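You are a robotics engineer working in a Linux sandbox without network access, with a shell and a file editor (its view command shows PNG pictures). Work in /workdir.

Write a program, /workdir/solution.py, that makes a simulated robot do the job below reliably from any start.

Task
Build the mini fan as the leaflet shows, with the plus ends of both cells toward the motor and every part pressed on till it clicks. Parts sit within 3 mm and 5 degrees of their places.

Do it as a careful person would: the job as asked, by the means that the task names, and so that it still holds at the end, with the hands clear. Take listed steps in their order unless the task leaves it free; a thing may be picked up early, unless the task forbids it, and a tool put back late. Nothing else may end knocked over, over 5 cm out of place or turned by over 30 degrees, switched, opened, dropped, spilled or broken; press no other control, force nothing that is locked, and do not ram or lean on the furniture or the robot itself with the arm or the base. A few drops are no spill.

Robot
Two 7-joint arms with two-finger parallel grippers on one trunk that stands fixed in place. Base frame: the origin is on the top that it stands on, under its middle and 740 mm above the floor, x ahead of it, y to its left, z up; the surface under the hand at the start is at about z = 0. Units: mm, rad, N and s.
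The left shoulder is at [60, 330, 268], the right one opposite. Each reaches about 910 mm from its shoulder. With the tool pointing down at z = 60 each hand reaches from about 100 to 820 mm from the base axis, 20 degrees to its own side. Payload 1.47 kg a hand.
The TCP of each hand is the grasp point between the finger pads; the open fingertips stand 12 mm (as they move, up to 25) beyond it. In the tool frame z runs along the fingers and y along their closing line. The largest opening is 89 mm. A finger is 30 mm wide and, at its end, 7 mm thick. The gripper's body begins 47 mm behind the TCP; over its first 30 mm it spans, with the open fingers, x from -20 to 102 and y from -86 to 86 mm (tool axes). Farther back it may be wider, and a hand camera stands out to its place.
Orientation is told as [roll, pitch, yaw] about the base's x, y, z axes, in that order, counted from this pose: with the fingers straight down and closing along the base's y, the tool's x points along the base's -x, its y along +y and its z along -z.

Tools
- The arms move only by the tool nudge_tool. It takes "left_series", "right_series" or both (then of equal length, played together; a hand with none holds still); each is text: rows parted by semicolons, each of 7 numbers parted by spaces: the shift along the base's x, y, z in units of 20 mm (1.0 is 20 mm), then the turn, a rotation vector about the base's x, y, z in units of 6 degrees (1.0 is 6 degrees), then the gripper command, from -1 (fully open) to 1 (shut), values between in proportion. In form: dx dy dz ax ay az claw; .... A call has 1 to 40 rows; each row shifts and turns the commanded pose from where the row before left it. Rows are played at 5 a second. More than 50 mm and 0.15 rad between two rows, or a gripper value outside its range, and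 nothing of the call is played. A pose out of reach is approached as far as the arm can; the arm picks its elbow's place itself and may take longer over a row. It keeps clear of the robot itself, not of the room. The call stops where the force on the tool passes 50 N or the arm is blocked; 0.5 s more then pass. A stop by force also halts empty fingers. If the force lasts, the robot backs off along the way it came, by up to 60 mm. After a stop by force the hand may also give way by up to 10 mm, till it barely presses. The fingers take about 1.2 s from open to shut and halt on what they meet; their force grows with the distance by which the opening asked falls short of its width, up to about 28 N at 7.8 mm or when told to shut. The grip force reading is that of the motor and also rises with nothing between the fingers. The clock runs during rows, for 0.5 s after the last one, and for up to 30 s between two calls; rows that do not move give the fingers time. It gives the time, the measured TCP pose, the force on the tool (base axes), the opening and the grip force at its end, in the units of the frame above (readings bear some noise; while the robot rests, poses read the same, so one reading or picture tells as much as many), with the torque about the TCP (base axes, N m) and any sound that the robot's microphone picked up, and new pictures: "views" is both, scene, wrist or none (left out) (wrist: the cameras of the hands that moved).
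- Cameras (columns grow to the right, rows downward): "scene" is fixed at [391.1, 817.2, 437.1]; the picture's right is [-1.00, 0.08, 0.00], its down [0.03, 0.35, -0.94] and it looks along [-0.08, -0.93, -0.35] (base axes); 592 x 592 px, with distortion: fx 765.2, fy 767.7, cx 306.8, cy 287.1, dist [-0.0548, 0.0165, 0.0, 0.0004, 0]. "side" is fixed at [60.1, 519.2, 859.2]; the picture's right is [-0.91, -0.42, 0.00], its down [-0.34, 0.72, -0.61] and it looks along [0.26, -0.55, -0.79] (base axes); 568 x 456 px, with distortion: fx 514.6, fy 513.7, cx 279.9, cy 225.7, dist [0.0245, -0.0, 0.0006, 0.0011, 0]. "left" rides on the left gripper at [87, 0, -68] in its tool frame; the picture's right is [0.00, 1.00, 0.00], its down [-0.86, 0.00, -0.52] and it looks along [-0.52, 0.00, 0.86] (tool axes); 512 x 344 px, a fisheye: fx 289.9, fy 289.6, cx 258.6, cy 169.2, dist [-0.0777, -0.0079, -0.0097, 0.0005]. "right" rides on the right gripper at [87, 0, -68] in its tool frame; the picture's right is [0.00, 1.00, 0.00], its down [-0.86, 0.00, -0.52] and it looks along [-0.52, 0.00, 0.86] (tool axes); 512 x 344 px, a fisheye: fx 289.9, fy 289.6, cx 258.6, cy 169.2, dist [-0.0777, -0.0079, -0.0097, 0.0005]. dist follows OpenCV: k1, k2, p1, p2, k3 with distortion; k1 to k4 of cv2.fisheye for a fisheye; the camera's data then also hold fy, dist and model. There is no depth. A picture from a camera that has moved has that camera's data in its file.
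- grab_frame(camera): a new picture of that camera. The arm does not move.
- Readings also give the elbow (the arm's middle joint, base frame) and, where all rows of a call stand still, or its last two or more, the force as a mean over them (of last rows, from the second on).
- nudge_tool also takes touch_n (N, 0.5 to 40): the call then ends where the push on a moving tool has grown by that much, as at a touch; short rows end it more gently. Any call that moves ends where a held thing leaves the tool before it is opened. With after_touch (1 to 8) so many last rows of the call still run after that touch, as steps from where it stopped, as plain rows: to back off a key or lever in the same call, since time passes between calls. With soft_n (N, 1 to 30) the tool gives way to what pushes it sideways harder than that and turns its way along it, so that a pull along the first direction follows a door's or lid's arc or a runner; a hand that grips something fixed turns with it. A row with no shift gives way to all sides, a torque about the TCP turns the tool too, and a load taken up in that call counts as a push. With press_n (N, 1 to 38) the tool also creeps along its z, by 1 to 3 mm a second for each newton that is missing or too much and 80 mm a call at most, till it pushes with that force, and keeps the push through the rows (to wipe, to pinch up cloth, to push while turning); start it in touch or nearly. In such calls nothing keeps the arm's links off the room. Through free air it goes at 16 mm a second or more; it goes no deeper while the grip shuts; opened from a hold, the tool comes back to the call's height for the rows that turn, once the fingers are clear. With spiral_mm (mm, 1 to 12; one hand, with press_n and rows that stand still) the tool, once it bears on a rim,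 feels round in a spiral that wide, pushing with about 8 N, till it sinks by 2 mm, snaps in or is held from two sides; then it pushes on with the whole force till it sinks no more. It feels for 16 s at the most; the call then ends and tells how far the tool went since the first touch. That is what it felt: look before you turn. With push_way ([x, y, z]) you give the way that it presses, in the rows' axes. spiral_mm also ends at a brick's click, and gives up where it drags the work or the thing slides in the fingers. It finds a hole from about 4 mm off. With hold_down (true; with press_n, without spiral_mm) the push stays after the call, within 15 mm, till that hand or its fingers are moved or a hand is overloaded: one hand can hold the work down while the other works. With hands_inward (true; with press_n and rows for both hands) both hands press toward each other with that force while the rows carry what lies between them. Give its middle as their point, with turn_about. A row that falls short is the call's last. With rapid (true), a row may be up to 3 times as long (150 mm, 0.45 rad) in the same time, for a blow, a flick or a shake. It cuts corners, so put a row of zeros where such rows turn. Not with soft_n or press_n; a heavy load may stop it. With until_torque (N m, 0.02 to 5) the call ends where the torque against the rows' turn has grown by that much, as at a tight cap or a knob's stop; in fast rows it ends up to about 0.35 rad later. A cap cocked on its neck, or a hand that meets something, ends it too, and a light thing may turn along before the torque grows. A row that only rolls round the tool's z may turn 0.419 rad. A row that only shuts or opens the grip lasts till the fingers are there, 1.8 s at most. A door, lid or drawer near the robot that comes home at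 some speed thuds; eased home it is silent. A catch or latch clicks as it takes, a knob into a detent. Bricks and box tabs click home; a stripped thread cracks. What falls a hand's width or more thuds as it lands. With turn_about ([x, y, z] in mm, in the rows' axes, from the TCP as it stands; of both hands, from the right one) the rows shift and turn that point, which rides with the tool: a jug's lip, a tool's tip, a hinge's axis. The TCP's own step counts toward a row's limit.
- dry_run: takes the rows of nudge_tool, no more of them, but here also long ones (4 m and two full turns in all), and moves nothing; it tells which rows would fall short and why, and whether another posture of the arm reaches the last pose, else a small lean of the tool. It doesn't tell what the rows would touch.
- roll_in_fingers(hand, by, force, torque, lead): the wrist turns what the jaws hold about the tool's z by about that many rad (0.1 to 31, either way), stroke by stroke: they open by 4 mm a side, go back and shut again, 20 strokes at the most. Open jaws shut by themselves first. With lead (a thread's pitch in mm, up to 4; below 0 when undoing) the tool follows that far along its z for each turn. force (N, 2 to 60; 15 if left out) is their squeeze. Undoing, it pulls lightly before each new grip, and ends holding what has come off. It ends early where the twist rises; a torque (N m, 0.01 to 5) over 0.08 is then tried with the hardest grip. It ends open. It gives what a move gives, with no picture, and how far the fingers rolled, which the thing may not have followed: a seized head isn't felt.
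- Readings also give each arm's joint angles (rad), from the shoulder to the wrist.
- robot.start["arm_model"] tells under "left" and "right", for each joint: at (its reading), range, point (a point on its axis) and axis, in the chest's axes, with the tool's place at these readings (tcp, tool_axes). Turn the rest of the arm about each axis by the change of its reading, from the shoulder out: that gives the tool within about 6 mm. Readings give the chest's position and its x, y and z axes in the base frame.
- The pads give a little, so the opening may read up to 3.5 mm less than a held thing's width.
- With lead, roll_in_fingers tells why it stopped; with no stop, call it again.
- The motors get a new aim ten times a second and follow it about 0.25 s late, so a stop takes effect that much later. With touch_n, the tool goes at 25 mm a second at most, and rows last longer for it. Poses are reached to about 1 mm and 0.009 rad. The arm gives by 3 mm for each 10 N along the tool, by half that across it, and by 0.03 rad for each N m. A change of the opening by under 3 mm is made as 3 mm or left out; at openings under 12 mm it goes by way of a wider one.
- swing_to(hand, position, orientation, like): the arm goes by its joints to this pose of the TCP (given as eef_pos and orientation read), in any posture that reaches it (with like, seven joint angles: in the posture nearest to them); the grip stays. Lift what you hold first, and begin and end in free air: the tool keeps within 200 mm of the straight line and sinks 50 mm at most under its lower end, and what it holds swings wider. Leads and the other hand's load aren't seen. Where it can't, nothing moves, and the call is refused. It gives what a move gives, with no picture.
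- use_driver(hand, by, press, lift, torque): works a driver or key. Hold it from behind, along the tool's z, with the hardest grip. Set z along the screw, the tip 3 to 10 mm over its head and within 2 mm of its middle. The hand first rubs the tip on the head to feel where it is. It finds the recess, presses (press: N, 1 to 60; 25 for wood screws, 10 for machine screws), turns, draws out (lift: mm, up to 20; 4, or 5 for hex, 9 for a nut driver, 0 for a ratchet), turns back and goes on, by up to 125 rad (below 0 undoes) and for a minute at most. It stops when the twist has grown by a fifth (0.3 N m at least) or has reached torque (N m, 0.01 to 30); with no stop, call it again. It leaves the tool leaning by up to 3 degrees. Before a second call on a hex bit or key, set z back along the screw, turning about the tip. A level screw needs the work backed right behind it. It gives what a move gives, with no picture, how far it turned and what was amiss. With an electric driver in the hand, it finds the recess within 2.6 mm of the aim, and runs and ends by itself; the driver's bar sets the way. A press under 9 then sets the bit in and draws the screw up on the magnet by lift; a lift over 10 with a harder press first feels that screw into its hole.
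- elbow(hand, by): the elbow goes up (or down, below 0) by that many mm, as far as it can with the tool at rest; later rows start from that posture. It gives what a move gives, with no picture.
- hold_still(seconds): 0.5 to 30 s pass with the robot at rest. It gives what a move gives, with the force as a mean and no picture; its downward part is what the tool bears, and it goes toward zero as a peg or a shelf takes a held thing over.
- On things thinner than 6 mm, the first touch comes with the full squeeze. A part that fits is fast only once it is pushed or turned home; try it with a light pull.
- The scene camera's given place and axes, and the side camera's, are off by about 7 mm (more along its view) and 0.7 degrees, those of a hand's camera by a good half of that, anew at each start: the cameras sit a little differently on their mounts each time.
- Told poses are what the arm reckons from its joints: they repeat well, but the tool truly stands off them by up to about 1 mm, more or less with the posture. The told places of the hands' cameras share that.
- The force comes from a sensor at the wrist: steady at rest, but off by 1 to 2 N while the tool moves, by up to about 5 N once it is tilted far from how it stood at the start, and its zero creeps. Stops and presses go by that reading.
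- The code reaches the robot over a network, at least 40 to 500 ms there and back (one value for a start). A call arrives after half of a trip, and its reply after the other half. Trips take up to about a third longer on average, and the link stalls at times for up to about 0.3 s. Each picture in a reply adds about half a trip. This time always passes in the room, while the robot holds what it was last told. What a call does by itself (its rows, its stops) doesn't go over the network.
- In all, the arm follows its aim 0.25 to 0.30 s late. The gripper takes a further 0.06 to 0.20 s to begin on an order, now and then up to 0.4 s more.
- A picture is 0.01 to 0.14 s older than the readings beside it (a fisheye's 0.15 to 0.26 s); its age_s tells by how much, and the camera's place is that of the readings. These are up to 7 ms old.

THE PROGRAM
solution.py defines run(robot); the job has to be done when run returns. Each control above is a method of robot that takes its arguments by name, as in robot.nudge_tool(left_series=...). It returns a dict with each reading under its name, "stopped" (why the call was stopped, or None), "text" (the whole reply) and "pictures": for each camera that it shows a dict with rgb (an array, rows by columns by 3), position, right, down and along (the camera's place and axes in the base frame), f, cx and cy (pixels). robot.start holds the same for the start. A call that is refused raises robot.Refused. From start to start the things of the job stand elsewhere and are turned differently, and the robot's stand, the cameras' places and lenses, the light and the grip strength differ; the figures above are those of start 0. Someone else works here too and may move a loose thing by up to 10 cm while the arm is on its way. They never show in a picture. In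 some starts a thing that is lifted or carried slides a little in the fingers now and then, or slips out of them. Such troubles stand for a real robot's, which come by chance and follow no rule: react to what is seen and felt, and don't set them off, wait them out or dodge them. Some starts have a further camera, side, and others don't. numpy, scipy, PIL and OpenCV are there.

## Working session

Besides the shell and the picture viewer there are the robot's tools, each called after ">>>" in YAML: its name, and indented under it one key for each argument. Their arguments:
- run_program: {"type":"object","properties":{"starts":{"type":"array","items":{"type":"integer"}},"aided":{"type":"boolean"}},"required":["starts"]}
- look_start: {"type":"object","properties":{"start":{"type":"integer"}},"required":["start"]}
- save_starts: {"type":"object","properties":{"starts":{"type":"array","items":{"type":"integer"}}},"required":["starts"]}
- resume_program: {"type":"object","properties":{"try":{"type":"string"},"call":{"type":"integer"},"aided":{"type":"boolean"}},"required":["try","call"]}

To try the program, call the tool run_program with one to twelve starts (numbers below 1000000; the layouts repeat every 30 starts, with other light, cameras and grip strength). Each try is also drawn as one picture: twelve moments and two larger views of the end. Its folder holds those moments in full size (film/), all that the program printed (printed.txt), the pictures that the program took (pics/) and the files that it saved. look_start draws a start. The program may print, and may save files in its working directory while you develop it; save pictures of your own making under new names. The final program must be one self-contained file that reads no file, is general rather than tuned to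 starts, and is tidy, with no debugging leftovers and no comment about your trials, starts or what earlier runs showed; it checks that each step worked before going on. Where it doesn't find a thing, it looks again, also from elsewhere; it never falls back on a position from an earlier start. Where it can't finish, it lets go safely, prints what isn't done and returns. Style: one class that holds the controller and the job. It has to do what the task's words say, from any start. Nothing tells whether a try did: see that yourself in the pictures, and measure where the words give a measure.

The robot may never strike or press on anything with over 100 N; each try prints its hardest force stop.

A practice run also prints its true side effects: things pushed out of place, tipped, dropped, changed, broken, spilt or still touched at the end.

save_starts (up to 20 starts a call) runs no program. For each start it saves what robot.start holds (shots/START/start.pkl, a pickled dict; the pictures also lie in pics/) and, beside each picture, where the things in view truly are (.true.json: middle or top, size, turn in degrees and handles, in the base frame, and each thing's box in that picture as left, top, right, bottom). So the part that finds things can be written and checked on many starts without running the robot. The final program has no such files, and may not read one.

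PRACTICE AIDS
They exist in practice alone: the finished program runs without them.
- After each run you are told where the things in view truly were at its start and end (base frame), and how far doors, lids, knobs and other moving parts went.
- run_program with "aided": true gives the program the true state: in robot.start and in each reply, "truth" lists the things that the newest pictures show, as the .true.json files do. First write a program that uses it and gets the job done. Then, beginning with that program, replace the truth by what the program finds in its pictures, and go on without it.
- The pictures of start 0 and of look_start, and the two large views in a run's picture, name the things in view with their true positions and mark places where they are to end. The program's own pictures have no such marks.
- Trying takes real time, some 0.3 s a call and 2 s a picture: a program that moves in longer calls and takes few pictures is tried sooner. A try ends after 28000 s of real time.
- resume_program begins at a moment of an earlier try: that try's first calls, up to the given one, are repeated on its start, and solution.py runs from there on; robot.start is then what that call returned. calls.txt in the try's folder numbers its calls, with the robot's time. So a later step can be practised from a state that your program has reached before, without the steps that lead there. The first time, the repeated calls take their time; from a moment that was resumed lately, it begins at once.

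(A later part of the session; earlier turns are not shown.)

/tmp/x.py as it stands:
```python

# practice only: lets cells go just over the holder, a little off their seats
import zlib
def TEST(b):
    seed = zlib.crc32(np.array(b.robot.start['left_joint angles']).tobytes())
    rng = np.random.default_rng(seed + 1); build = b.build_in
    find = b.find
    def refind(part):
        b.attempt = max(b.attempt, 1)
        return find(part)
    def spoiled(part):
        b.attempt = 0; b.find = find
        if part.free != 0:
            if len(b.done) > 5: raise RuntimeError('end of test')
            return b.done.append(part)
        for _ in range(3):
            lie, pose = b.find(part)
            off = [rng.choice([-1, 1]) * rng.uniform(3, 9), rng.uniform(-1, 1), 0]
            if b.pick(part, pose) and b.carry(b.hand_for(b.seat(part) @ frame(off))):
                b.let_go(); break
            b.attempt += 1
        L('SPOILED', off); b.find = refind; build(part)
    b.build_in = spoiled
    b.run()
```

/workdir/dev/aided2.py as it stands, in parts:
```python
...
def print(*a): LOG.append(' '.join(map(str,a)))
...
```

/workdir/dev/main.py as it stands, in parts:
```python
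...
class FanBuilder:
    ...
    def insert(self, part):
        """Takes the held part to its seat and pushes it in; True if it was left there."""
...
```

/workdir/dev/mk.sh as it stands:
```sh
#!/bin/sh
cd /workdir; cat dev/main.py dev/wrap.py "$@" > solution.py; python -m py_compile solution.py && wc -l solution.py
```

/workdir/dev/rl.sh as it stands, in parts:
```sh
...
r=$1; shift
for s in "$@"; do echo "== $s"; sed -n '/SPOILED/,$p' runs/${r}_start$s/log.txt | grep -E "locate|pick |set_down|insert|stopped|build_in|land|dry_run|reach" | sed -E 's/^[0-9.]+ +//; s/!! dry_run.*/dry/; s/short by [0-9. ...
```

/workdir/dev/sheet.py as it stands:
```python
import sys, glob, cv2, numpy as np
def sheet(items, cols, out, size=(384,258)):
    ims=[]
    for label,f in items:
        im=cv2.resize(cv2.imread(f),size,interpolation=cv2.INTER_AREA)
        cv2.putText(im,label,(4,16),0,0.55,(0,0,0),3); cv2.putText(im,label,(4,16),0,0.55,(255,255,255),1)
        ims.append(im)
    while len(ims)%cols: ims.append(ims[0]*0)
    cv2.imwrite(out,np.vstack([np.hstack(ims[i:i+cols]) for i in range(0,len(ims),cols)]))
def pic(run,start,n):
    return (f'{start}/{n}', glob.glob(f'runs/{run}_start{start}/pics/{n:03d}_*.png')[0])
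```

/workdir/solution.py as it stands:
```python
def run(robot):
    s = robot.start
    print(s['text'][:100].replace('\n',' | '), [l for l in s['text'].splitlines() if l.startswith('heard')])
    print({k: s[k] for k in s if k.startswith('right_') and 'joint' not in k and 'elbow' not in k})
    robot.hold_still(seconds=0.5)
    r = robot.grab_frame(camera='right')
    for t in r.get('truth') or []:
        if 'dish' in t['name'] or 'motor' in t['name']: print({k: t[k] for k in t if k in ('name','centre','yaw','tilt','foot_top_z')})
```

View /workdir/m1.png

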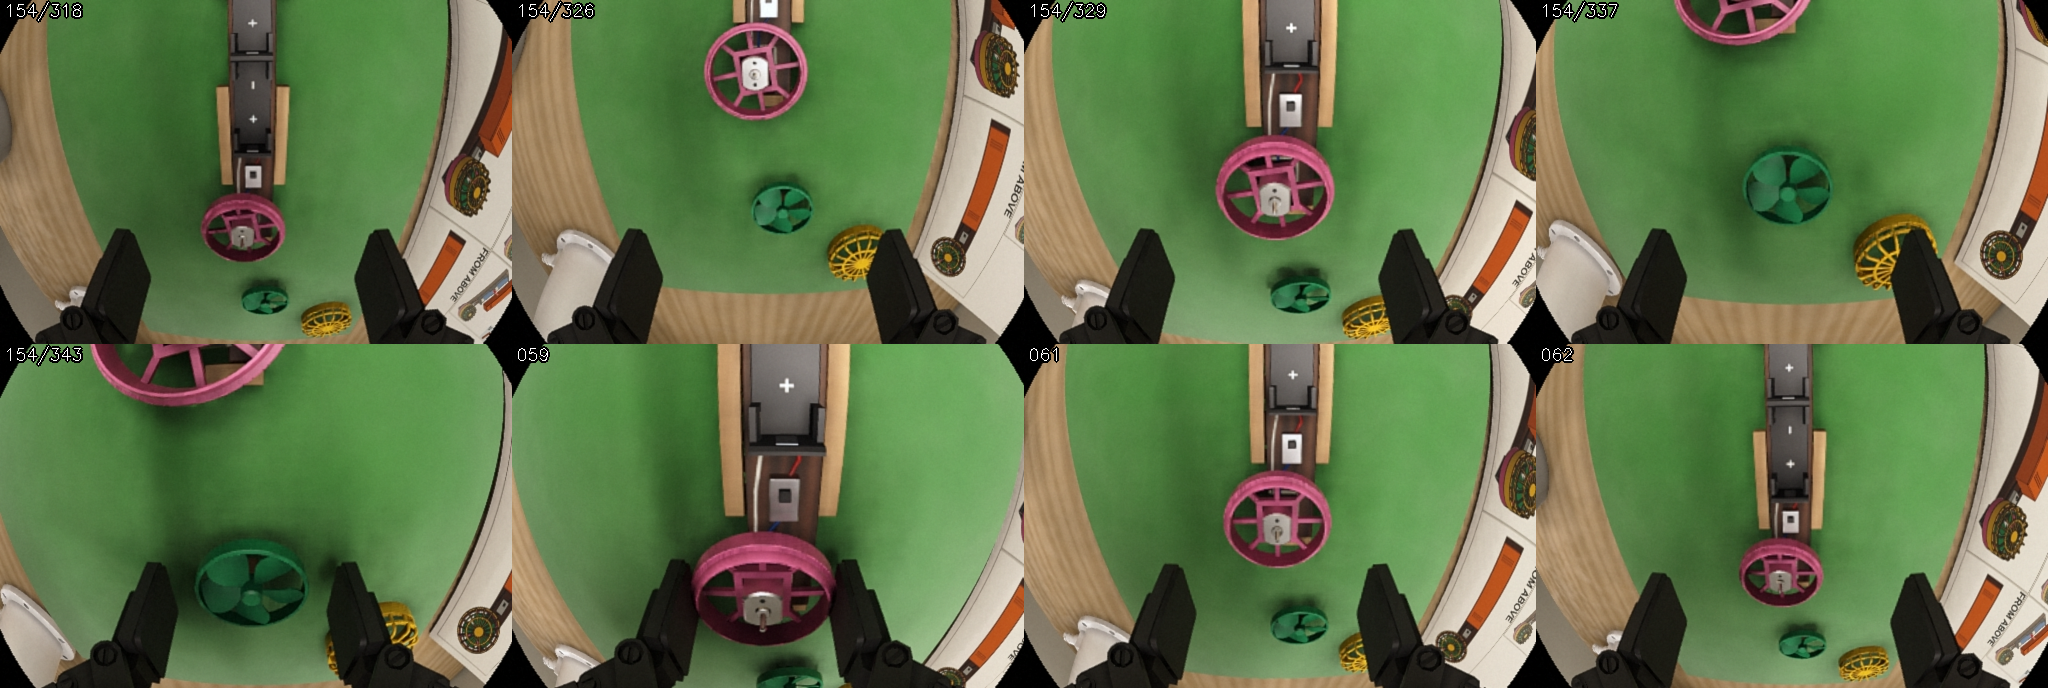

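```bash
cd /workdir; cp dev/main.py solution.py; ls runs/*/log.txt | wc -l; for f in $(ls runs/0[3-4]*/log.txt); do grep -H "push dish" $f; done | sed 's/([^)]*|[^)]*|[^)]*)//g; s/P([^)]*)//; s/runs\///; s/\/log.txt//' | grep -v " 7 =>" | cut -c1-170 | tail -70
```

```text
202
031_start42:259.3 push dish  22 => -1.22 11.5:-0 10.8:0 9.0:0 6.6:0 4.2:0 2.0:-0 0.9:2 0.9:4 0.9:4 0.8:6 0.8:9 0.8:10 0.6:14 0.5:15 -1.2:15 -1.1:1
031_start60:209.3 push dish  22 => -2.26 12.5:-0 10.0:0 9.3:3 8.3:2 6.3:0 5.3:-0 4.3:-0 2.8:0 1.8:-0 1.4:0 0.7:2 0.5:2 0.2:5 0.1:7 0.1:9 -0.2:14 -0.5:15 -2.3:15 -2.1:1
031_start61:236.8 push dish  22 => -0.39 12.4:0 10.5:-0 8.2:0 6.6:0 3.9:0 2.6:-0 1.2:2 1.0:6 0.9:8 0.8:13 0.7:15 -0.4:15 -0.3:4
031_start62:238.6 push dish  22 => -1.06 12.3:-0 10.8:-0 8.9:2 8.8:2 6.8:0 5.4:-0 4.6:0 3.3:-0 2.2:-0 1.2:-0 0.3:-0 0.1:3 0.1:5 0.0:8 0.0:10 -1.1:13 -1.0:0
031_start64:246.6 push dish  22 => -0.32 12.8:-0 10.9:1 10.6:4 10.4:4 9.4:5 8.6:5 7.6:5 6.4:5 5.3:5 4.2:6 2.3:5 2.0:7 1.9:11 1.8:12 1.8:15 1.7:16 1.4:17 -0.3:18 -0.2:1
031_start64:297.9 push dish  22 => 1.35 12.5:0 10.3:1 8.0:0 7.0:0 5.8:3 5.0:4 4.9:4 3.8:4 3.3:4 2.2:4 1.3:6 1.3:0
031_start64:350.2 push dish  22 => 1.49 11.9:0 10.9:1 8.4:1 5.8:1 5.5:3 5.3:4 4.8:4 4.2:5 2.9:4 1.5:4 1.4:2
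031_start64:400.5 push dish  22 => 1.60 12.4:-0 10.2:-0 8.7:-0 6.0:-0 5.7:2 5.4:3 4.5:4 3.8:4 3.4:4 2.1:4 1.6:4 1.1:0
031_start64:451.3 push dish  22 => 1.22 12.8:-0 10.1:0 9.2:0 8.0:1 6.7:0 5.7:1 5.6:3 5.5:4 5.0:5 4.3:4 3.0:5 2.8:5 1.2:5 1.2:1
031_start64:502.1 push dish  22 => 1.21 12.3:1 10.9:1 8.3:1 6.0:1 5.9:3 5.3:3 4.5:5 3.5:4 2.8:4 2.0:4 1.2:6 1.2:2
031_start64:553.0 push dish  22 => 1.34 12.7:-0 10.5:0 9.1:0 6.8:1 5.6:1 5.0:4 4.2:4 4.0:5 2.6:4 2.4:5 1.3:5 1.1:1
031_start65:269.9 push dish  22 => -3.14 12.3:0 10.3:1 8.0:0 5.7:0 4.9:0 2.9:0 1.4:1 1.3:3 1.3:4 1.2:6 1.2:9 1.1:11 1.1:14 0.9:15 -0.0:16 -0.8:16 -3.1:16 -3.0:2
031_start66:222.3 push dish  22 => -3.59 12.0:-0 10.7:-0 10.0:3 7.1:0 6.0:0 4.9:0 4.0:0 2.7:-0 1.6:0 1.7:0 1.2:1 1.0:4 1.0:6 1.0:7 0.9:11 0.8:12 0.8:14 -0.2:15 -1.5:15 -2
031_start68:214.9 push dish  22 => -1.50 12.1:0 10.3:1 9.3:1 8.0:1 6.9:0 5.8:0 4.7:0 3.6:0 2.5:0 2.5:0 1.3:0 0.8:2 0.4:3 0.2:7 0.1:8 0.0:14 -0.1:15 -1.5:18 -1.3:1
031_start69:225.4 push dish  22 => -0.52 12.4:-0 10.3:0 9.8:3 9.3:1 6.9:1 6.0:0 4.7:0 3.3:0 2.3:0 1.3:0 1.2:2 1.1:4 1.1:6 1.0:8 1.0:10 0.9:13 0.8:14 -0.5:15 -0.3:0
031_start70:234.0 push dish  22 => 0.07 13.2:0 11.3:0 10.0:3 7.8:0 6.8:-0 5.7:-0 4.7:0 3.4:0 2.6:0 1.5:0 1.3:2 1.2:3 1.1:5 1.0:9 1.0:11 1.0:14 0.1:14 0.1:1
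031_start75:217.2 push dish  22 => -0.69 13.1:-0 10.8:-0 8.7:0 6.9:0 5.8:0 4.8:0 3.6:0 2.7:0 1.5:-0 1.2:1 1.2:2 0.6:4 0.5:7 0.5:8 0.4:12 0.3:13 0.2:16 -0.7:17 -0.2:-1
031_start84:213.9 push dish  22 => -0.12 12.2:-0 10.6:1 10.1:2 7.5:-0 7.8:-0 6.5:0 5.5:0 4.4:0 3.2:0 2.3:0 1.1:1 1.1:2 1.0:4 1.0:6 0.9:8 0.8:12 0.8:14 0.7:15 -0.1:17 -0.0
034_start63:271.2 push dish  22 => -0.81 5.1:0 2.9:0 1.9:0 0.9:2 0.8:4 0.6:6 0.5:8 0.4:12 0.2:14 -0.8:16 -0.6:1
034_start64:209.3 push dish  22 => -0.88 6.8:-0 5.1:0 2.9:0 1.9:0 0.8:-0 0.7:-0 0.5:2 0.4:6 0.0:10 0.0:11 -0.1:14 -0.9:17 -0.7:-0
034_start67:195.5 push dish  22 => -0.21 1.1:1 1.0:5 1.0:7 0.9:10 0.8:12 0.7:15 -0.2:15 -0.1:0
034_start71:243.1 push dish  22 => -1.37 1.6:0 0.4:2 0.3:6 0.2:7 0.2:9 0.0:14 -0.4:15 -1.4:15 -1.2:-0
034_start72:209.8 push dish  22 => -1.11 2.9:0 1.1:0 0.4:4 0.4:6 0.3:8 0.3:10 0.2:14 0.1:15 -1.1:17 -0.9:1
034_start76:201.8 push dish  22 => -1.53 7.4:0 5.4:0 3.9:0 1.7:0 0.4:3 0.4:5 0.3:7 0.2:13 0.1:15 -1.5:15 -1.3:0
034_start78:197.4 push dish  22 => -2.21 1.5:-0 0.6:3 0.6:5 0.5:8 0.5:10 0.2:15 -0.4:15 -2.2:15 -2.1:1
034_start79:233.1 push dish  22 => -0.67 1.8:-0 1.0:1 0.8:6 0.7:10 0.7:12 -0.7:14 -0.5:1
035_start81:218.7 push dish  22 => -1.09 1.8:0 0.7:2 0.6:4 0.6:4 0.5:6 0.4:10 0.4:11 0.2:15 -1.1:14 -0.9:1
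035_start82:231.4 push dish  22 => 0.17 1.4:2 1.3:3 1.2:6 1.1:11 1.1:13 0.2:14 0.4:1
035_start83:219.7 push dish  22 => -1.74 1.5:0 -0.2:1 -0.3:6 -0.4:10 -0.5:13 -0.5:14 -1.7:17 -1.6:1
035_start85:202.2 push dish  22 => -1.81 2.8:-0 1.1:-0 0.7:2 0.1:4 0.1:4 -0.0:6 -0.0:9 -0.1:13 -0.2:14 -1.8:15 -1.7:1
035_start86:210.4 push dish  22 => -0.20 1.9:0 1.1:3 1.1:4 1.0:7 1.0:8 0.9:11 -0.2:15 -0.1:1
035_start87:213.4 push dish  22 => -0.11 2.0:0 1.2:3 1.2:4 1.1:6 1.0:10 1.0:12 0.9:15 -0.1:15 -0.0:1
035_start88:199.3 push dish  22 => -0.68 2.1:0 0.5:2 0.3:5 0.4:4 0.3:8 0.2:10 0.2:10 -0.7:13 -0.6:0
035_start89:195.6 push dish  22 => 0.04 1.9:-0 1.1:3 1.0:5 1.0:8 0.9:10 0.8:14 0.0:14 0.1:0
035_start90:198.5 push dish  22 => -0.42 2.9:-0 1.4:1 1.3:6 1.2:9 1.2:12 1.1:14 -0.4:15 -0.3:1
035_start91:215.2 push dish  22 => -1.23 1.8:0 0.8:1 -0.1:5 -0.2:8 -0.2:10 -0.4:16 -1.2:15 -1.1:1
035_start92:202.6 push dish  22 => -3.33 1.9:0 1.1:4 1.1:5 1.0:11 0.9:12 0.8:15 -0.7:15 -2.4:15 -3.3:15 -3.2:1
035_start92:226.7 push dish  28 => -0.93 7.2:0 5.3:0 3.2:-0 1.5:1 1.3:3 1.1:5 1.1:7 -0.9:9 0.1:3
035_start93:251.8 push dish  22 => -3.54 2.1:0 1.2:4 1.2:3 1.2:6 1.1:9 1.1:10 1.0:14 0.9:16 0.3:16 -1.2:16 -3.5:15 -3.4:2
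038_start94:211.7 push dish  22 => -0.33 1.1:1 1.0:6 0.9:7 0.8:12 0.7:14 -0.3:18 -0.1:1
038_start95:199.4 push dish  22 => -0.84 2.6:-0 1.2:3 1.2:4 1.1:6 1.1:8 0.9:13 0.9:14 0.7:15 -0.8:16 -0.9:-1
038_start96:250.7 push dish  22 => -1.38 0.6:0 0.4:5 0.3:7 0.2:10 0.1:15 -1.4:14 -1.3:1
038_start97:234.4 push dish  22 => -2.85 2.9:-0 0.8:0 0.3:2 0.3:3 0.2:5 0.1:8 -0.2:13 -0.3:15 -0.8:15 -2.8:16 -2.4:2
038_start97:263.3 push dish  28 => -0.43 7.0:0 5.1:0 3.0:0 1.4:2 1.2:4 1.2:7 1.1:8 -0.4:10 0.8:0
038_start98:253.3 push dish  22 => -3.01 2.8:-0 0.7:0 0.3:3 0.2:6 -0.0:8 -0.1:12 -0.3:14 -0.6:16 -3.0:16 -2.8:0
038_start99:207.6 push dish  22 => -0.03 1.9:-0 1.5:5 1.5:7 1.4:10 1.2:12 -0.0:15 0.1:1
```

```bash
cd /workdir; python - <<'E'
import glob,os,json
# final dish yaw per run is not stored; list which unaided runs exist
print(sorted({os.path.basename(d)[:3] for d in glob.glob('runs/*')}))
E
grep -l "Not right" runs/*/printed.txt; grep -l "def straighten" runs/*/solution.py | head -2; ls dev
```

```text
['003', '004', '005', '006', '007', '008', '009', '010', '011', '012', '013', '014', '015', '016', '017', '018', '019', '020', '021', '022', '023', '024', '025', '026', '027', '028', '031', '032', '033', '034', '035', '036', '037', '038', '039', '040', '041', '042', '043', '044', '045', '046', '047', '048', '049', '050', '051', '052', '053', '054', '055', '056', '057', '058', '059', '060', '061', '062']
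runs/055_start154/printed.txt
runs/033_start63/solution.py
runs/033_start64/solution.py
aided1.py
aided2.py
base.py
data.py
dm.py
drop.sh
ed.py
geo.py
kin.py
l2.sh
lg.sh
light.sh
main.py
main_v036.py
main_v039.py
main_v043.py
main_v052.py
main_v053.py
main_v055.py
main_v1.py
main_v2.py
mk.sh
mont.py
p.sh
probe.py
rear.py
rl.sh
seq.py
sheet.py
sm.py
spk.py
spk2.py
spk3.py
v1.py
vis.py
wrap.py
x_cage.py
x_drop.py
x_flip.py
x_holder.py
x_lie.py
x_light.py
x_rear.py
x_rear2.py
x_roll.py
x_state.py
x_t.py
x_tmp.py
x_twist.py
x_yaw.py
```

```bash
cd /workdir; for f in $(grep -l "press dish" runs/0[2-4]*/log.txt); do echo "== $f"; grep "push dish.* 28 =>\|sits dish\|pic .* 1_inspect" $f | sed 's/([^)]*|[^)]*|[^)]*)$//; s/\([0-9]\)([^)]*|[^)]*|[^)]*)/\1/g' | cut -c1-150 | head -9; done 2>&1 | tail -90; cat dev/x_twist.py
```

```text
== runs/035_start92/log.txt
168.6 sits dish P(284.8,-219.7,25.3|-0.0,0.0,-89.8) => False 
212.1    pic 26 1_inspect [([352.0, -38.0, 48.0], -90.0, 0, 42.0)]
212.1 sits dish P(352.2,-37.7,42.1|-0.3,0.6,-90.0) => True 
226.7 push dish P(351.9,-36.9,75.8|0.0,0.0,-90.0) 28 => -0.93 7.2:0 5.3:0 3.2:-0 1.5:1 1.3:3 1.1:5 1.1:7 -0.9:9 0.1:3
234.4    pic 27 1_inspect [([352.0, -37.0, 47.0], -89.0, 0, 41.0)]
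234.4 sits dish P(351.4,-37.1,40.9|-0.6,1.0,-90.1) => True 
== runs/038_start97/log.txt
189.0 sits dish P(284.9,-220.5,25.1|0.0,0.0,-90.5) => False 
245.0    pic 26 1_inspect [([352.0, -36.0, 48.0], -91.0, 0, 42.0)]
245.0 sits dish P(351.4,-37.0,41.7|-0.3,0.7,-91.1) => True 
263.3 push dish P(351.7,-36.4,75.6|0.0,0.0,-90.0) 28 => -0.43 7.0:0 5.1:0 3.0:0 1.4:2 1.2:4 1.2:7 1.1:8 -0.4:10 0.8:0
271.3    pic 27 1_inspect [([352.0, -36.0, 47.0], -90.0, 0, 41.0)]
271.3 sits dish P(351.5,-36.7,41.0|-0.5,1.2,-90.0) => True 

# practice only: puts the dish on twisted, then stops
import zlib
def TEST(b):
    rng = np.random.default_rng(zlib.crc32(np.array(b.robot.start['left_joint angles']).tobytes()))
    ch = b.check_hold; n = [0]; build = b.build_in
    def check():
        ch()
        if b.held.part is DISH and not n[0]:
            n[0] = 1; a = math.radians(rng.choice([-12, -9, -7, -4, 0, 4, 7, 9, 12])); print('TWIST', round(math.degrees(a))); L('TWIST', round(math.degrees(a)))
            b.held.pose = b.held.pose @ spin(a); b.held.look = b.held.look @ spin(a)
    b.check_hold = check
    def short(part):
        if part is PROPELLER: raise RuntimeError('end of test')
        build(part)
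    b.build_in = short
    b.run()
```

```bash
cd /workdir; for p in motor propeller cage cover; do echo "=== $p"; for f in $(ls runs/03[58]*/log.txt); do grep -H "push $p" $f; done | sed 's/([^)]*|[^)]*|[^)]*)//g; s/P([^)]*)//; s/runs\///; s/\/log.txt//' | awk '{printf "%s %s %s => %s :",$1,$3,$4,$6; for(i=NF-6;i<=NF;i++) printf " %s",$i; print ""}' | tail -16; done
```

```text
=== motor
035_start83:165.6 motor 22 => -0.31 : 1.0:4 1.0:7 0.9:8 0.8:12 0.7:14 -0.3:16 -0.2:1
035_start85:147.1 motor 22 => -0.91 : 1.0:7 1.0:9 0.9:10 0.8:15 0.6:15 -0.9:16 -0.8:1
035_start86:156.2 motor 22 => 0.09 : 3.2:0 1.4:0 1.2:7 1.1:10 1.1:12 0.1:16 0.1:2
035_start87:159.7 motor 22 => 0.19 : 1.4:5 1.3:6 1.2:11 1.2:12 1.0:17 0.2:16 0.7:0
035_start88:152.1 motor 22 => -0.00 : 1.4:5 1.3:7 1.2:11 1.2:12 1.1:14 -0.0:16 0.2:0
035_start89:145.6 motor 22 => -0.01 : 1.8:-0 1.0:6 1.0:6 0.9:13 0.8:14 -0.0:13 -0.0:1
035_start90:147.9 motor 22 => -0.60 : 1.9:0 1.2:6 1.1:11 1.0:12 0.3:16 -0.6:14 -0.6:2
035_start91:157.9 motor 22 => -0.31 : 1.7:0 1.1:6 1.1:7 1.0:10 0.9:14 -0.3:15 -0.2:1
035_start92:150.5 motor 22 => -0.01 : 1.5:-0 1.1:6 1.1:7 1.0:12 1.0:14 -0.0:14 0.2:1
035_start93:183.8 motor 22 => -0.30 : 1.4:6 1.4:7 1.3:11 1.3:12 0.9:16 -0.3:14 -0.2:0
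038_start94:157.1 motor 22 => 0.19 : 1.2:3 1.3:5 1.3:8 1.2:12 1.1:14 0.2:14 0.4:1
038_start95:148.3 motor 22 => -0.90 : 1.7:0 1.1:2 1.0:4 0.9:9 0.6:16 -0.9:11 -0.8:2
038_start96:185.6 motor 22 => -0.11 : 1.2:6 1.2:7 1.1:10 1.0:15 0.8:16 -0.1:17 -0.0:2
038_start97:168.3 motor 22 => -0.90 : 1.1:5 1.0:9 1.0:9 0.9:12 0.3:16 -0.9:16 -0.8:1
038_start98:189.2 motor 22 => -0.01 : 1.3:2 1.3:5 1.3:7 1.2:8 1.0:14 -0.0:15 0.1:1
038_start99:157.8 motor 22 => -0.11 : 1.3:2 1.2:6 1.1:7 1.1:10 0.8:15 -0.1:14 -0.0:1
=== propeller
035_start83:265.6 propeller 22 => -0.01 : 3.1:0 1.7:0 1.2:4 0.9:6 0.8:7 -0.0:8 0.1:1
035_start85:245.3 propeller 22 => -0.20 : 1.1:0 0.9:3 0.9:4 0.8:6 0.7:8 -0.2:11 -0.1:0
035_start86:257.4 propeller 22 => -0.50 : 1.6:0 0.9:4 0.9:4 0.8:7 0.7:9 -0.5:16 -0.4:3
035_start87:260.3 propeller 22 => -0.21 : 2.1:0 1.1:2 1.1:4 1.0:7 0.8:10 -0.2:9 -0.1:1
035_start88:242.1 propeller 22 => -0.01 : 1.0:0 0.8:2 0.8:4 0.8:4 0.7:6 -0.0:8 -0.0:1
035_start89:238.7 propeller 22 => -0.11 : 1.5:0 1.2:4 1.1:6 1.1:8 0.8:9 -0.1:12 0.3:1
035_start90:243.2 propeller 22 => -0.31 : 1.2:0 0.9:3 0.8:5 0.7:8 0.7:9 -0.3:13 -0.2:2
035_start91:263.5 propeller 22 => -0.21 : 1.5:0 1.2:4 1.1:6 1.0:8 0.8:9 -0.2:12 -0.1:1
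035_start92:269.9 propeller 22 => -0.01 : 1.7:0 0.9:3 0.9:4 0.8:6 0.7:9 -0.0:9 0.1:-0
035_start93:306.4 propeller 22 => -0.32 : 0.9:2 0.8:4 0.8:6 0.7:8 0.6:8 -0.3:11 0.2:0
038_start94:259.7 propeller 22 => -0.21 : 1.4:0 1.3:2 1.2:4 1.1:6 1.0:8 -0.2:8 -0.1:1
038_start95:242.8 propeller 22 => -0.01 : 2.5:-0 1.1:-0 1.0:2 0.9:4 0.8:6 -0.0:7 0.1:1
038_start96:310.7 propeller 22 => -0.11 : 1.1:1 1.1:3 1.0:5 0.9:6 0.8:10 -0.1:10 -0.2:1
038_start97:311.7 propeller 22 => -0.11 : 1.7:0 1.3:2 1.2:5 1.0:6 0.9:8 -0.1:9 0.1:1
038_start98:308.6 propeller 22 => 0.28 : 1.4:1 1.3:2 1.2:4 1.1:6 1.0:8 0.3:9 0.4:1
038_start99:252.1 propeller 22 => -0.02 : 3.3:-0 1.4:0 1.1:4 1.0:6 0.9:7 -0.0:7 0.1:1
=== cage
035_start83:314.1 cage 22 => -0.01 : 1.4:4 1.3:5 1.3:5 1.2:8 1.1:11 -0.0:11 0.1:1
035_start85:304.2 cage 22 => -1.11 : 1.5:2 0.4:2 0.1:4 -0.1:6 -0.2:8 -1.1:9 -1.0:0
035_start86:319.4 cage 22 => -0.11 : 1.9:-0 1.1:3 1.0:6 0.9:7 0.9:10 -0.1:13 -0.0:1
035_start87:303.6 cage 22 => 0.00 : 1.2:1 1.1:4 1.0:5 1.0:8 0.9:9 0.0:11 0.1:3
035_start88:284.1 cage 22 => 0.28 : 2.4:-0 1.3:2 1.2:5 1.2:7 1.1:9 0.3:10 0.4:1
035_start89:280.2 cage 22 => 0.28 : 1.7:-0 1.4:4 1.3:5 1.3:7 1.1:11 0.3:11 0.4:1
035_start90:288.2 cage 22 => -0.20 : 1.7:-0 1.2:3 1.1:4 1.1:6 0.9:9 -0.2:10 -0.1:3
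035_start91:312.0 cage 22 => -1.38 : 0.2:2 0.0:4 -0.1:6 -0.2:8 -0.3:9 -1.4:12 -1.3:1
035_start92:314.9 cage 22 => -0.11 : 1.1:3 1.1:4 1.0:6 1.0:7 0.9:11 -0.1:11 -0.0:1
035_start93:360.9 cage 22 => -0.12 : 1.3:4 1.3:5 1.2:7 1.2:8 1.0:12 -0.1:12 -0.0:2
038_start94:302.9 cage 22 => -0.97 : 1.0:0 0.5:4 0.5:4 0.2:6 0.0:8 -1.0:10 -1.0:3
038_start95:288.6 cage 22 => 0.10 : 1.4:2 1.3:5 1.3:6 1.2:10 1.1:12 0.1:12 0.3:1
038_start96:368.5 cage 22 => 0.19 : 1.2:4 1.2:4 1.0:6 0.9:10 0.8:11 0.2:14 0.3:1
038_start97:363.6 cage 22 => -1.22 : 0.4:2 0.3:4 0.2:6 -0.0:8 -0.1:9 -1.2:13 -1.1:1
038_start98:366.2 cage 22 => -0.02 : 1.4:3 1.4:4 1.3:5 1.2:10 1.1:11 -0.0:13 0.2:1
038_start99:298.3 cage 22 => -0.87 : 0.4:4 0.4:4 0.3:6 0.2:8 0.1:11 -0.9:11 -0.8:0
=== cover
035_start81:510.1 cover 22 => -0.10 : 1.1:5 1.0:9 1.0:11 0.9:15 0.7:17 -0.1:16 -0.0:-0
035_start82:530.8 cover 22 => 0.30 : 1.5:4 1.5:6 1.4:8 1.4:10 1.2:14 0.3:14 0.4:1
035_start83:498.2 cover 22 => -0.21 : 1.2:3 1.1:5 1.1:7 1.0:10 1.0:12 -0.2:15 -0.1:1
035_start85:489.5 cover 22 => 0.12 : 1.3:6 1.2:8 1.2:11 1.0:14 0.8:14 0.1:15 0.2:2
035_start86:536.2 cover 22 => 0.10 : 1.3:5 1.3:6 1.2:8 1.1:12 0.9:14 0.1:15 0.2:1
035_start87:673.7 cover 22 => 0.21 : 1.4:4 1.4:4 1.3:6 1.1:10 1.1:12 0.2:14 0.4:-1
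035_start88:501.1 cover 22 => -0.19 : 1.1:3 1.0:5 0.8:9 0.8:10 0.5:14 -0.2:15 0.5:-1
035_start89:450.1 cover 22 => 0.09 : 1.5:6 1.4:8 1.3:12 1.3:14 1.0:16 0.1:18 0.2:1
035_start90:460.6 cover 22 => -0.20 : 1.0:4 0.9:6 0.8:10 0.8:13 0.6:16 -0.2:17 -0.0:1
035_start91:496.1 cover 22 => 0.21 : 1.3:7 1.2:7 1.2:10 1.1:14 1.0:15 0.2:18 0.3:0
035_start92:480.6 cover 22 => -0.30 : 1.2:7 1.2:8 1.2:10 1.0:15 1.0:16 -0.3:18 -0.1:2
035_start93:602.0 cover 22 => -0.00 : 1.4:3 1.4:4 1.3:6 1.2:10 1.2:13 -0.0:15 0.1:1
```

```bash
cd /workdir; python -c "
import sys,glob; sys.path.insert(0,'dev')
from sheet import *
items=[pic('055',156,n) for n in (121,161,169,172,177,196,285,302,346,355,359,373,406,423,454)]+[pic('055',155,n) for n in (127,131,144,159,187)]
sheet(items,4,'m1.png',(480,322))"
```

```text
(no output)
```

View /workdir/m1.png

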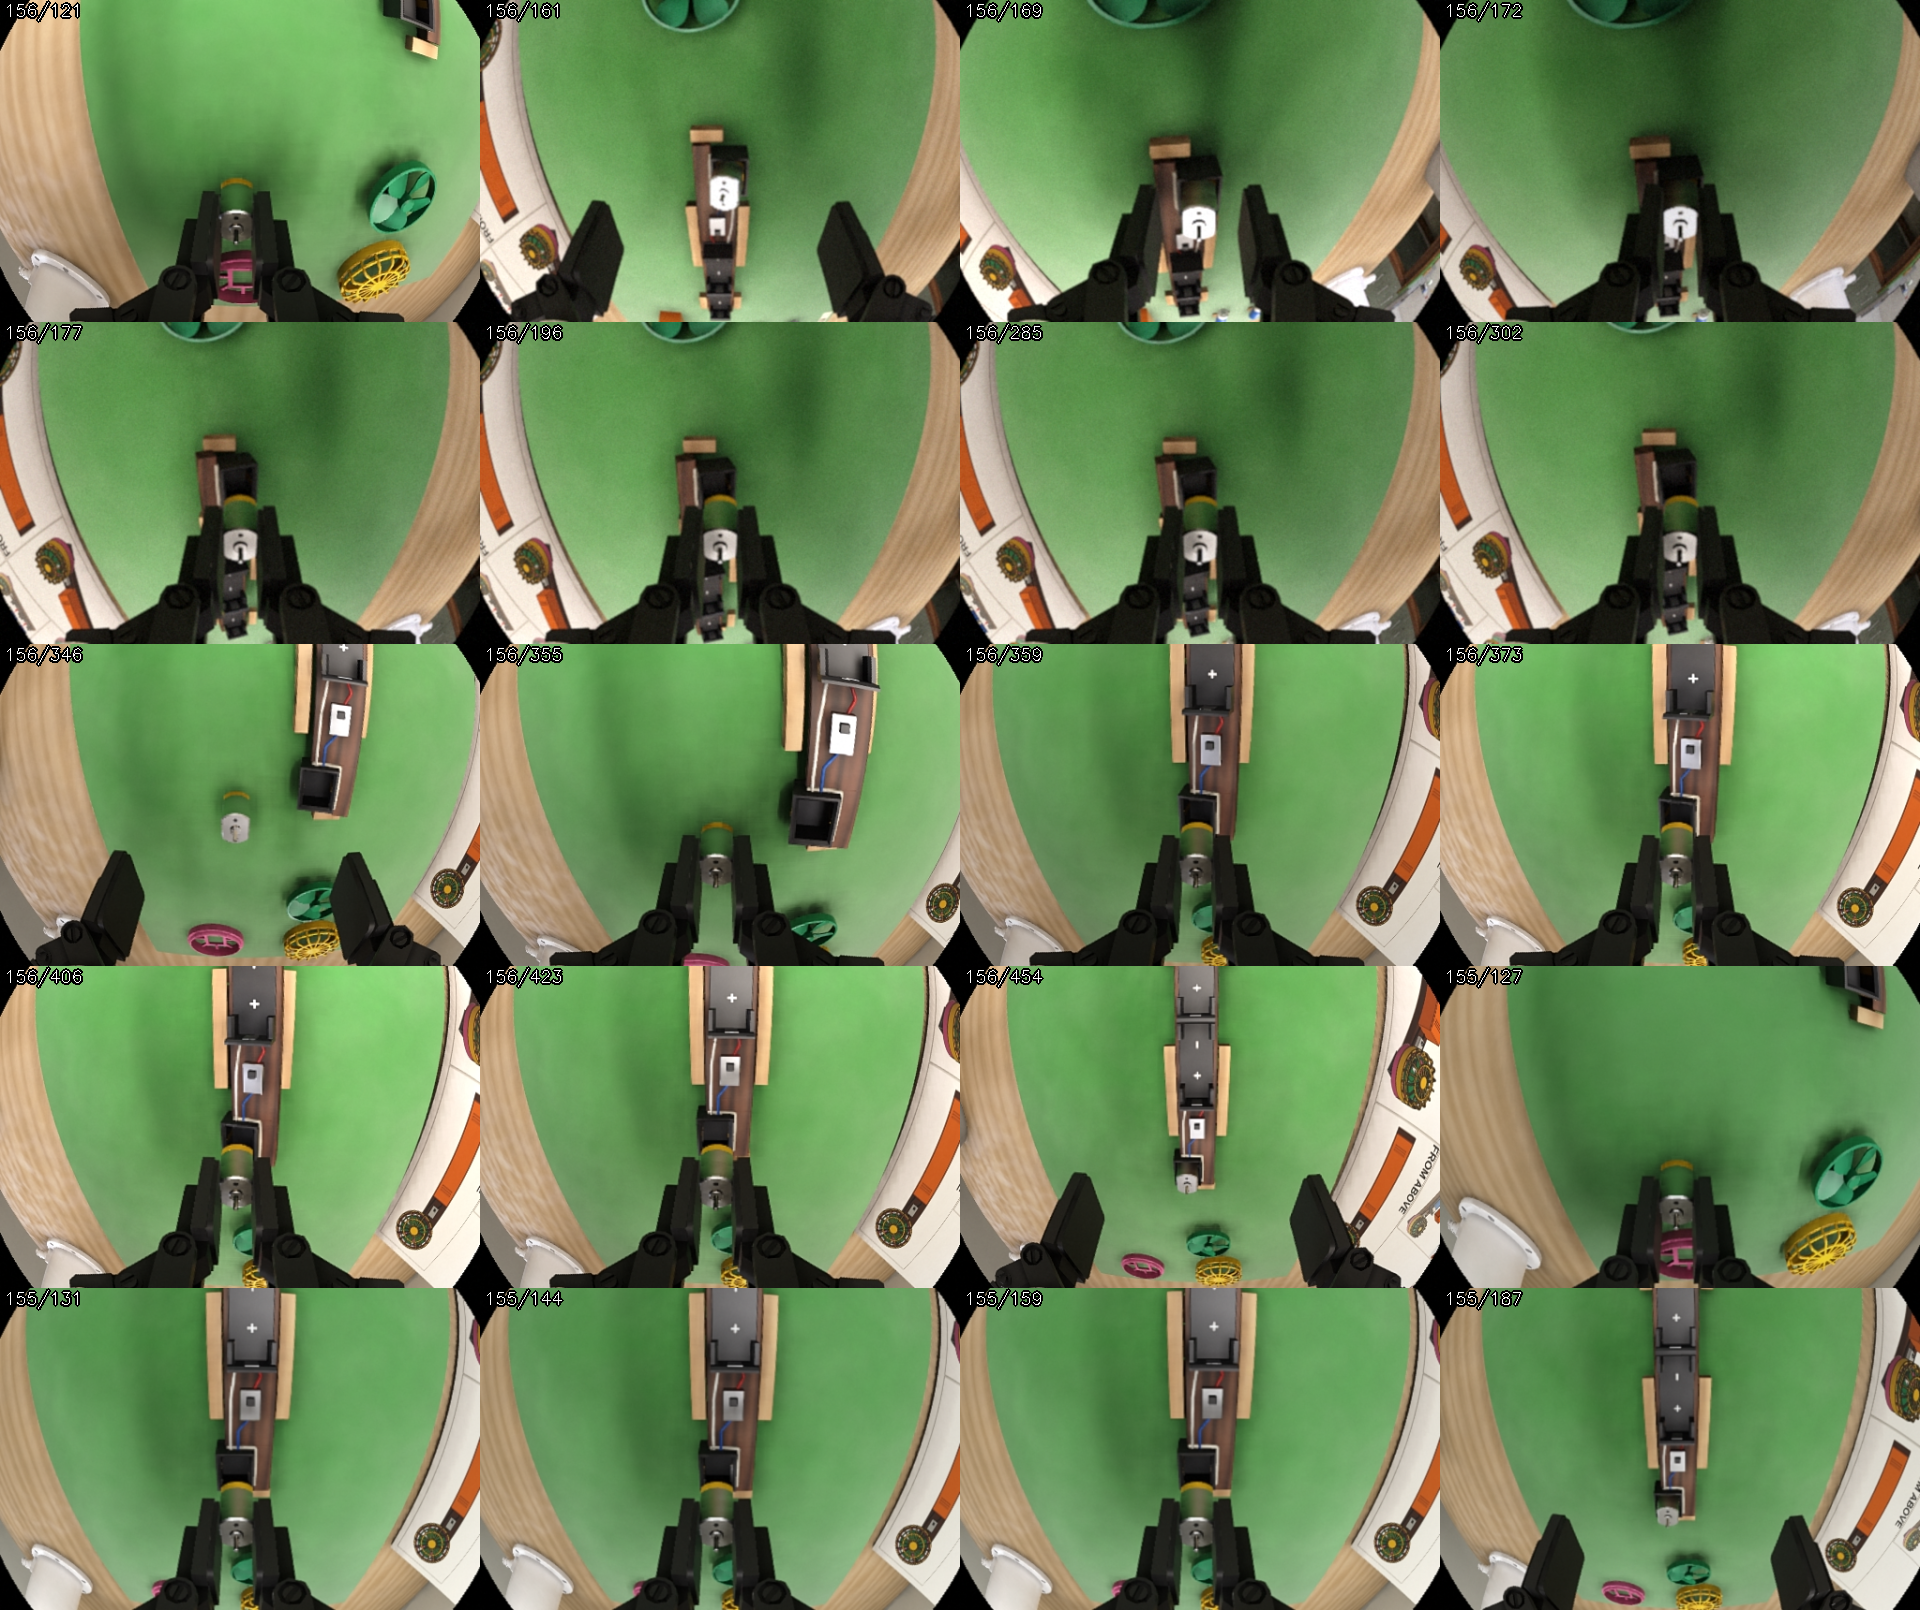

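```bash
cd /workdir; python - <<'E'
import glob,os
calls=[l.split() for l in open('runs/055_start156/calls.txt')]
g=[c for c in calls if c[-1]=='grab_frame']
pics=sorted(os.path.basename(p) for p in glob.glob('runs/055_start156/pics/*.png') if not os.path.basename(p).startswith('000'))
for c,p in zip(g,pics):
    if 115<int(p[:3])<200: print(c,p)
E
sed -n 98,116p runs/055_start156/calls.txt | tr '\n' ';'
cat > dev/probe.py <<'E'
def run(robot):
    r = robot.grab_frame(camera='left')
    for t in r.get('truth') or []:
        if 'stick' in t['name'] or 'motor' in t['name']: print({k: t[k] for k in t if k in ('name','centre','yaw','tilt','foot_top_z')})
E
cp dev/probe.py solution.py; cat runs/055_start156/pics/169_left.json
```

```text
['99', '125.2', 's', 'grab_frame'] 118_right.png
['102', '127.8', 's', 'grab_frame'] 121_right.png
['110', '140.3', 's', 'grab_frame'] 131_right.png
['116', '149.8', 's', 'grab_frame'] 138_left.png
['121', '155.9', 's', 'grab_frame'] 144_left.png
['125', '161.0', 's', 'grab_frame'] 149_left.png
['129', '165.7', 's', 'grab_frame'] 153_left.png
['133', '170.4', 's', 'grab_frame'] 158_left.png
['136', '174.2', 's', 'grab_frame'] 161_left.png
['143', '182.3', 's', 'grab_frame'] 169_left.png
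['146', '185.0', 's', 'grab_frame'] 172_left.png
['150', '189.1', 's', 'grab_frame'] 177_left.png
['168', '205.8', 's', 'grab_frame'] 196_left.png
98 125.1 s hold_still;99 125.2 s grab_frame;100 126.7 s nudge_tool;101 127.8 s hold_still;102 127.8 s grab_frame;103 129.6 s nudge_tool;104 131.8 s nudge_tool;105 133.1 s nudge_tool;106 134.7 s nudge_tool;107 137.2 s swing_to;108 139.2 s nudge_tool;109 140.3 s hold_still;110 140.3 s grab_frame;111 141.9 s nudge_tool;112 144.5 s swing_to;113 147.8 s swing_to;114 148.6 s nudge_tool;115 149.7 s hold_still;116 149.8 s grab_frame;{"position": [370.3, -141.7, 128.8], "right": [-0.9862, -0.0353, 0.1615], "down": [0.0765, 0.7688, 0.6349], "along": [-0.1466, 0.6385, -0.7556], "f": 289.9, "cx": 258.6, "cy": 169.2, "fy": 289.6, "dist": [-0.0777, -0.0079, -0.0097, 0.0005], "model": "fisheye", "age_s": 0.185}
```

>>> resume_program:
  try: "055_start156"
  call: 136
  aided: true

```text
start 156: the program ran to its end; ended at 174 s after 1 calls; force stops 0; side effects: none; picture: runs/063_start156/film.png
truly, at the start (base frame, mm): fan motor middle [280.0, -145.0, 42.0], turned -90.0 degrees; guard dish middle [285.0, -220.0, 31.0], turned -90.0 degrees; fan propeller middle [370.0, -140.0, 41.0], turned -90.0 degrees; guard cage middle [385.0, -220.0, 36.0], turned -90.0 degrees; blue cell middle [265.0, 230.0, 32.0], turned -90.0 degrees; blue cell middle [315.0, 230.0, 32.0], turned -90.0 degrees; battery cover middle [420.0, 230.0, 35.0], turned -90.0 degrees; mini fan leaflet middle [615.0, 11.0, 133.0], turned -92.0 degrees; fan stick middle [357.0, 45.0, 38.0], turned -90.0 degrees; mini fan board middle [350.0, 25.0, 21.0], turned -90.0 degrees
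truly, at the end (base frame, mm): fan motor middle [355.0, -39.0, 52.0], turned -91.0 degrees; guard dish middle [285.0, -220.0, 31.0], turned -90.0 degrees; fan propeller middle [370.0, -140.0, 41.0], turned -90.0 degrees; guard cage middle [385.0, -220.0, 36.0], turned -90.0 degrees; blue cell middle [265.0, 230.0, 32.0], turned -90.0 degrees; blue cell middle [315.0, 230.0, 32.0], turned -90.0 degrees; battery cover middle [420.0, 230.0, 35.0], turned -90.0 degrees; mini fan board middle [350.0, 25.0, 21.0], turned -90.0 degrees; fan stick middle [358.0, 45.0, 38.0], turned -90.0 degrees; mini fan leaflet middle [615.0, 11.0, 133.0], turned -92.0 degrees
{'name': 'fan motor', 'centre': [355.0, -39.0, 52.0], 'yaw': -91.0, 'tilt': 14, 'foot_top_z': [32.0, 72.0]}
{'name': 'fan stick', 'centre': [358.0, 45.0, 38.0], 'yaw': -90.0, 'tilt': 0, 'foot_top_z': [25.0, 51.0]}
```

```bash
cd /workdir; cp dev/main.py solution.py; python - <<'E'
import cv2,glob,numpy as np
ims=[]
for n,(cx,cy) in ((144,(250,80)),(153,(256,170)),(158,(256,110)),(161,(256,190)),(169,(256,210)),(177,(256,200))):
    im=cv2.imread(glob.glob(f'runs/055_start156/pics/{n}_*.png')[0])
    c=im[max(cy-75,0):max(cy-75,0)+150,cx-75:cx+75]
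    ims.append(cv2.resize(np.clip(255*(c/255.)**0.7,0,255).astype(np.uint8),(500,500),interpolation=cv2.INTER_CUBIC))
cv2.imwrite('m1.png',np.vstack([np.hstack(ims[:3]),np.hstack(ims[3:])]))
E
```

```text
(no output)
```

View /workdir/m1.png

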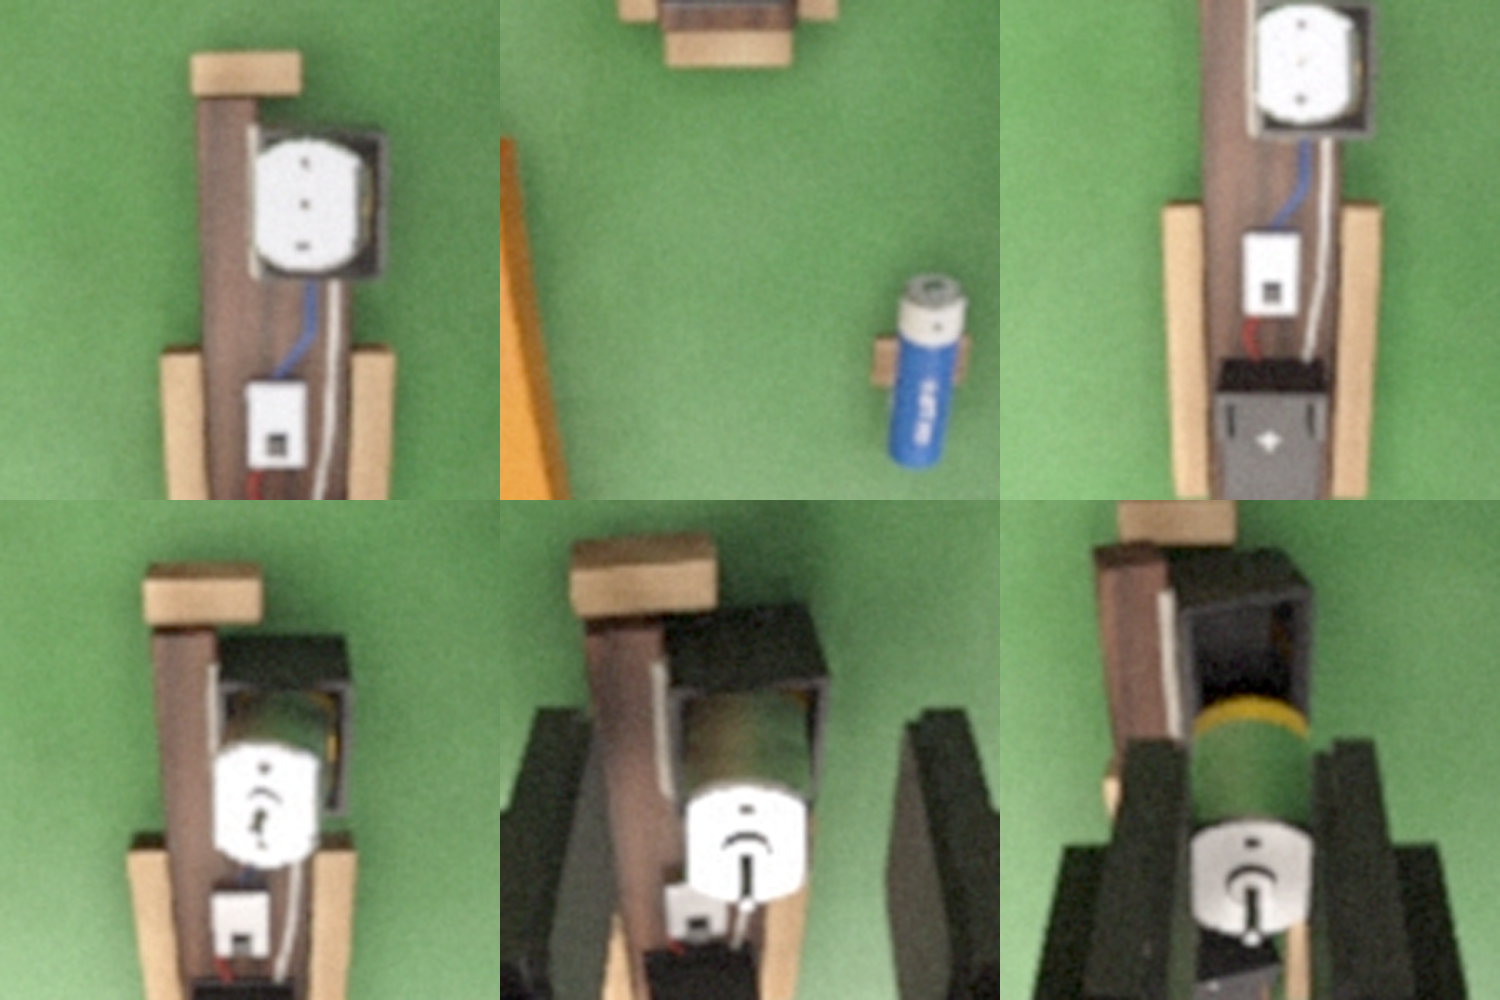

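```bash
cd /workdir; cat dev/x_drop.py; cat dev/drop.sh; cat dev/rl.sh; sed -n '/^# The parts, in the/,/^ROUND/p' dev/main.py
```

```text
# practice only: lets go of parts at a random point of their first carry
import zlib
DROP = __DROP__
def TEST(b):
    rng = np.random.default_rng(zlib.crc32(np.array(b.robot.start['left_joint angles']).tobytes()) + __SEED__)
    left = dict(DROP); play = b.play
    def dropping(rows, **o):
        up = sys._getframe(2).f_code.co_name == 'carry'
        if up and b.held and left.get(b.held.part.name) and len(rows) > 5:
            left[b.held.part.name] -= 1
            k = int(rng.integers(0, len(rows) - 3)); part = b.held.part
            key = b.arm.name + '_series'
            text = b.series(rows[:k])[key] + ';' if k else ''
            b.arm.claw = 1 - 2 * min(part.width + 8, 88) / FULL_OPENING
            b.call('nudge_tool', **{key: text + b.series(rows[k:k + 3])[key]})
            b.grip(0)
            L('FORCED left the tool', part.name, k, len(rows), _fmt(b.pose))
            return False
        return play(rows, **o)
    b.play = dropping
    b.run()
#!/bin/sh
# drop.sh "{'dish':1}" seed
cd /workdir; sed -e "s/__DROP__/$1/; s/__SEED__/$2/" dev/x_drop.py > /tmp/x.py; dev/mk.sh /tmp/x.py
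#!/bin/sh
r=$1; shift
for s in "$@"; do echo "== $s"; sed -n '/SPOILED/,$p' runs/${r}_start$s/log.txt | grep -E "locate|pick |set_down|insert|stopped|build_in|land|dry_run|reach" | sed -E 's/^[0-9.]+ +//; s/!! dry_run.*/dry/; s/short by [0-9.]+ mm and [0-9.]+ rad//; s/row [0-9, ]+//g; s/first cell//g; s/\[view,view\]//; s/, \(\[315.0, 230.*//; s/; the commanded.*//' | cut -c1-170 | uniq -c | head -${N:-16}; done
# The parts, in the leaflet's order.
#   shapes: convex pieces of one colour: a solid's outline, a rib or a seam within it, a flat face or hole
#   blob: height, length and breadth of the first shape seen from above
#   lid: points on the closed top of a part whose outline is the same when it is upside down
#   rests: heights of the origin when the part lies level;  free: the axis that it is round about
#   spokes: the number of its spokes or blades, with the radius and height of a circle through them
#   grips: turns of the hand (degrees) with the width between the fingers;  asides: how far off the middle
#   tips, slack: the fingertips' height over the origin, and the part's play, when it is held
#   seat: its place on the stick;  entry: how far above that it first touches
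#   guided: below this height it keeps its way by itself;  gentle: the most that it is pushed with till then
#   top, thumb: the height and the opening at which the fingertips press it home
ROUND = dict(turns=range(0, 360, 15), slack=HELD_BY_RIM)
```

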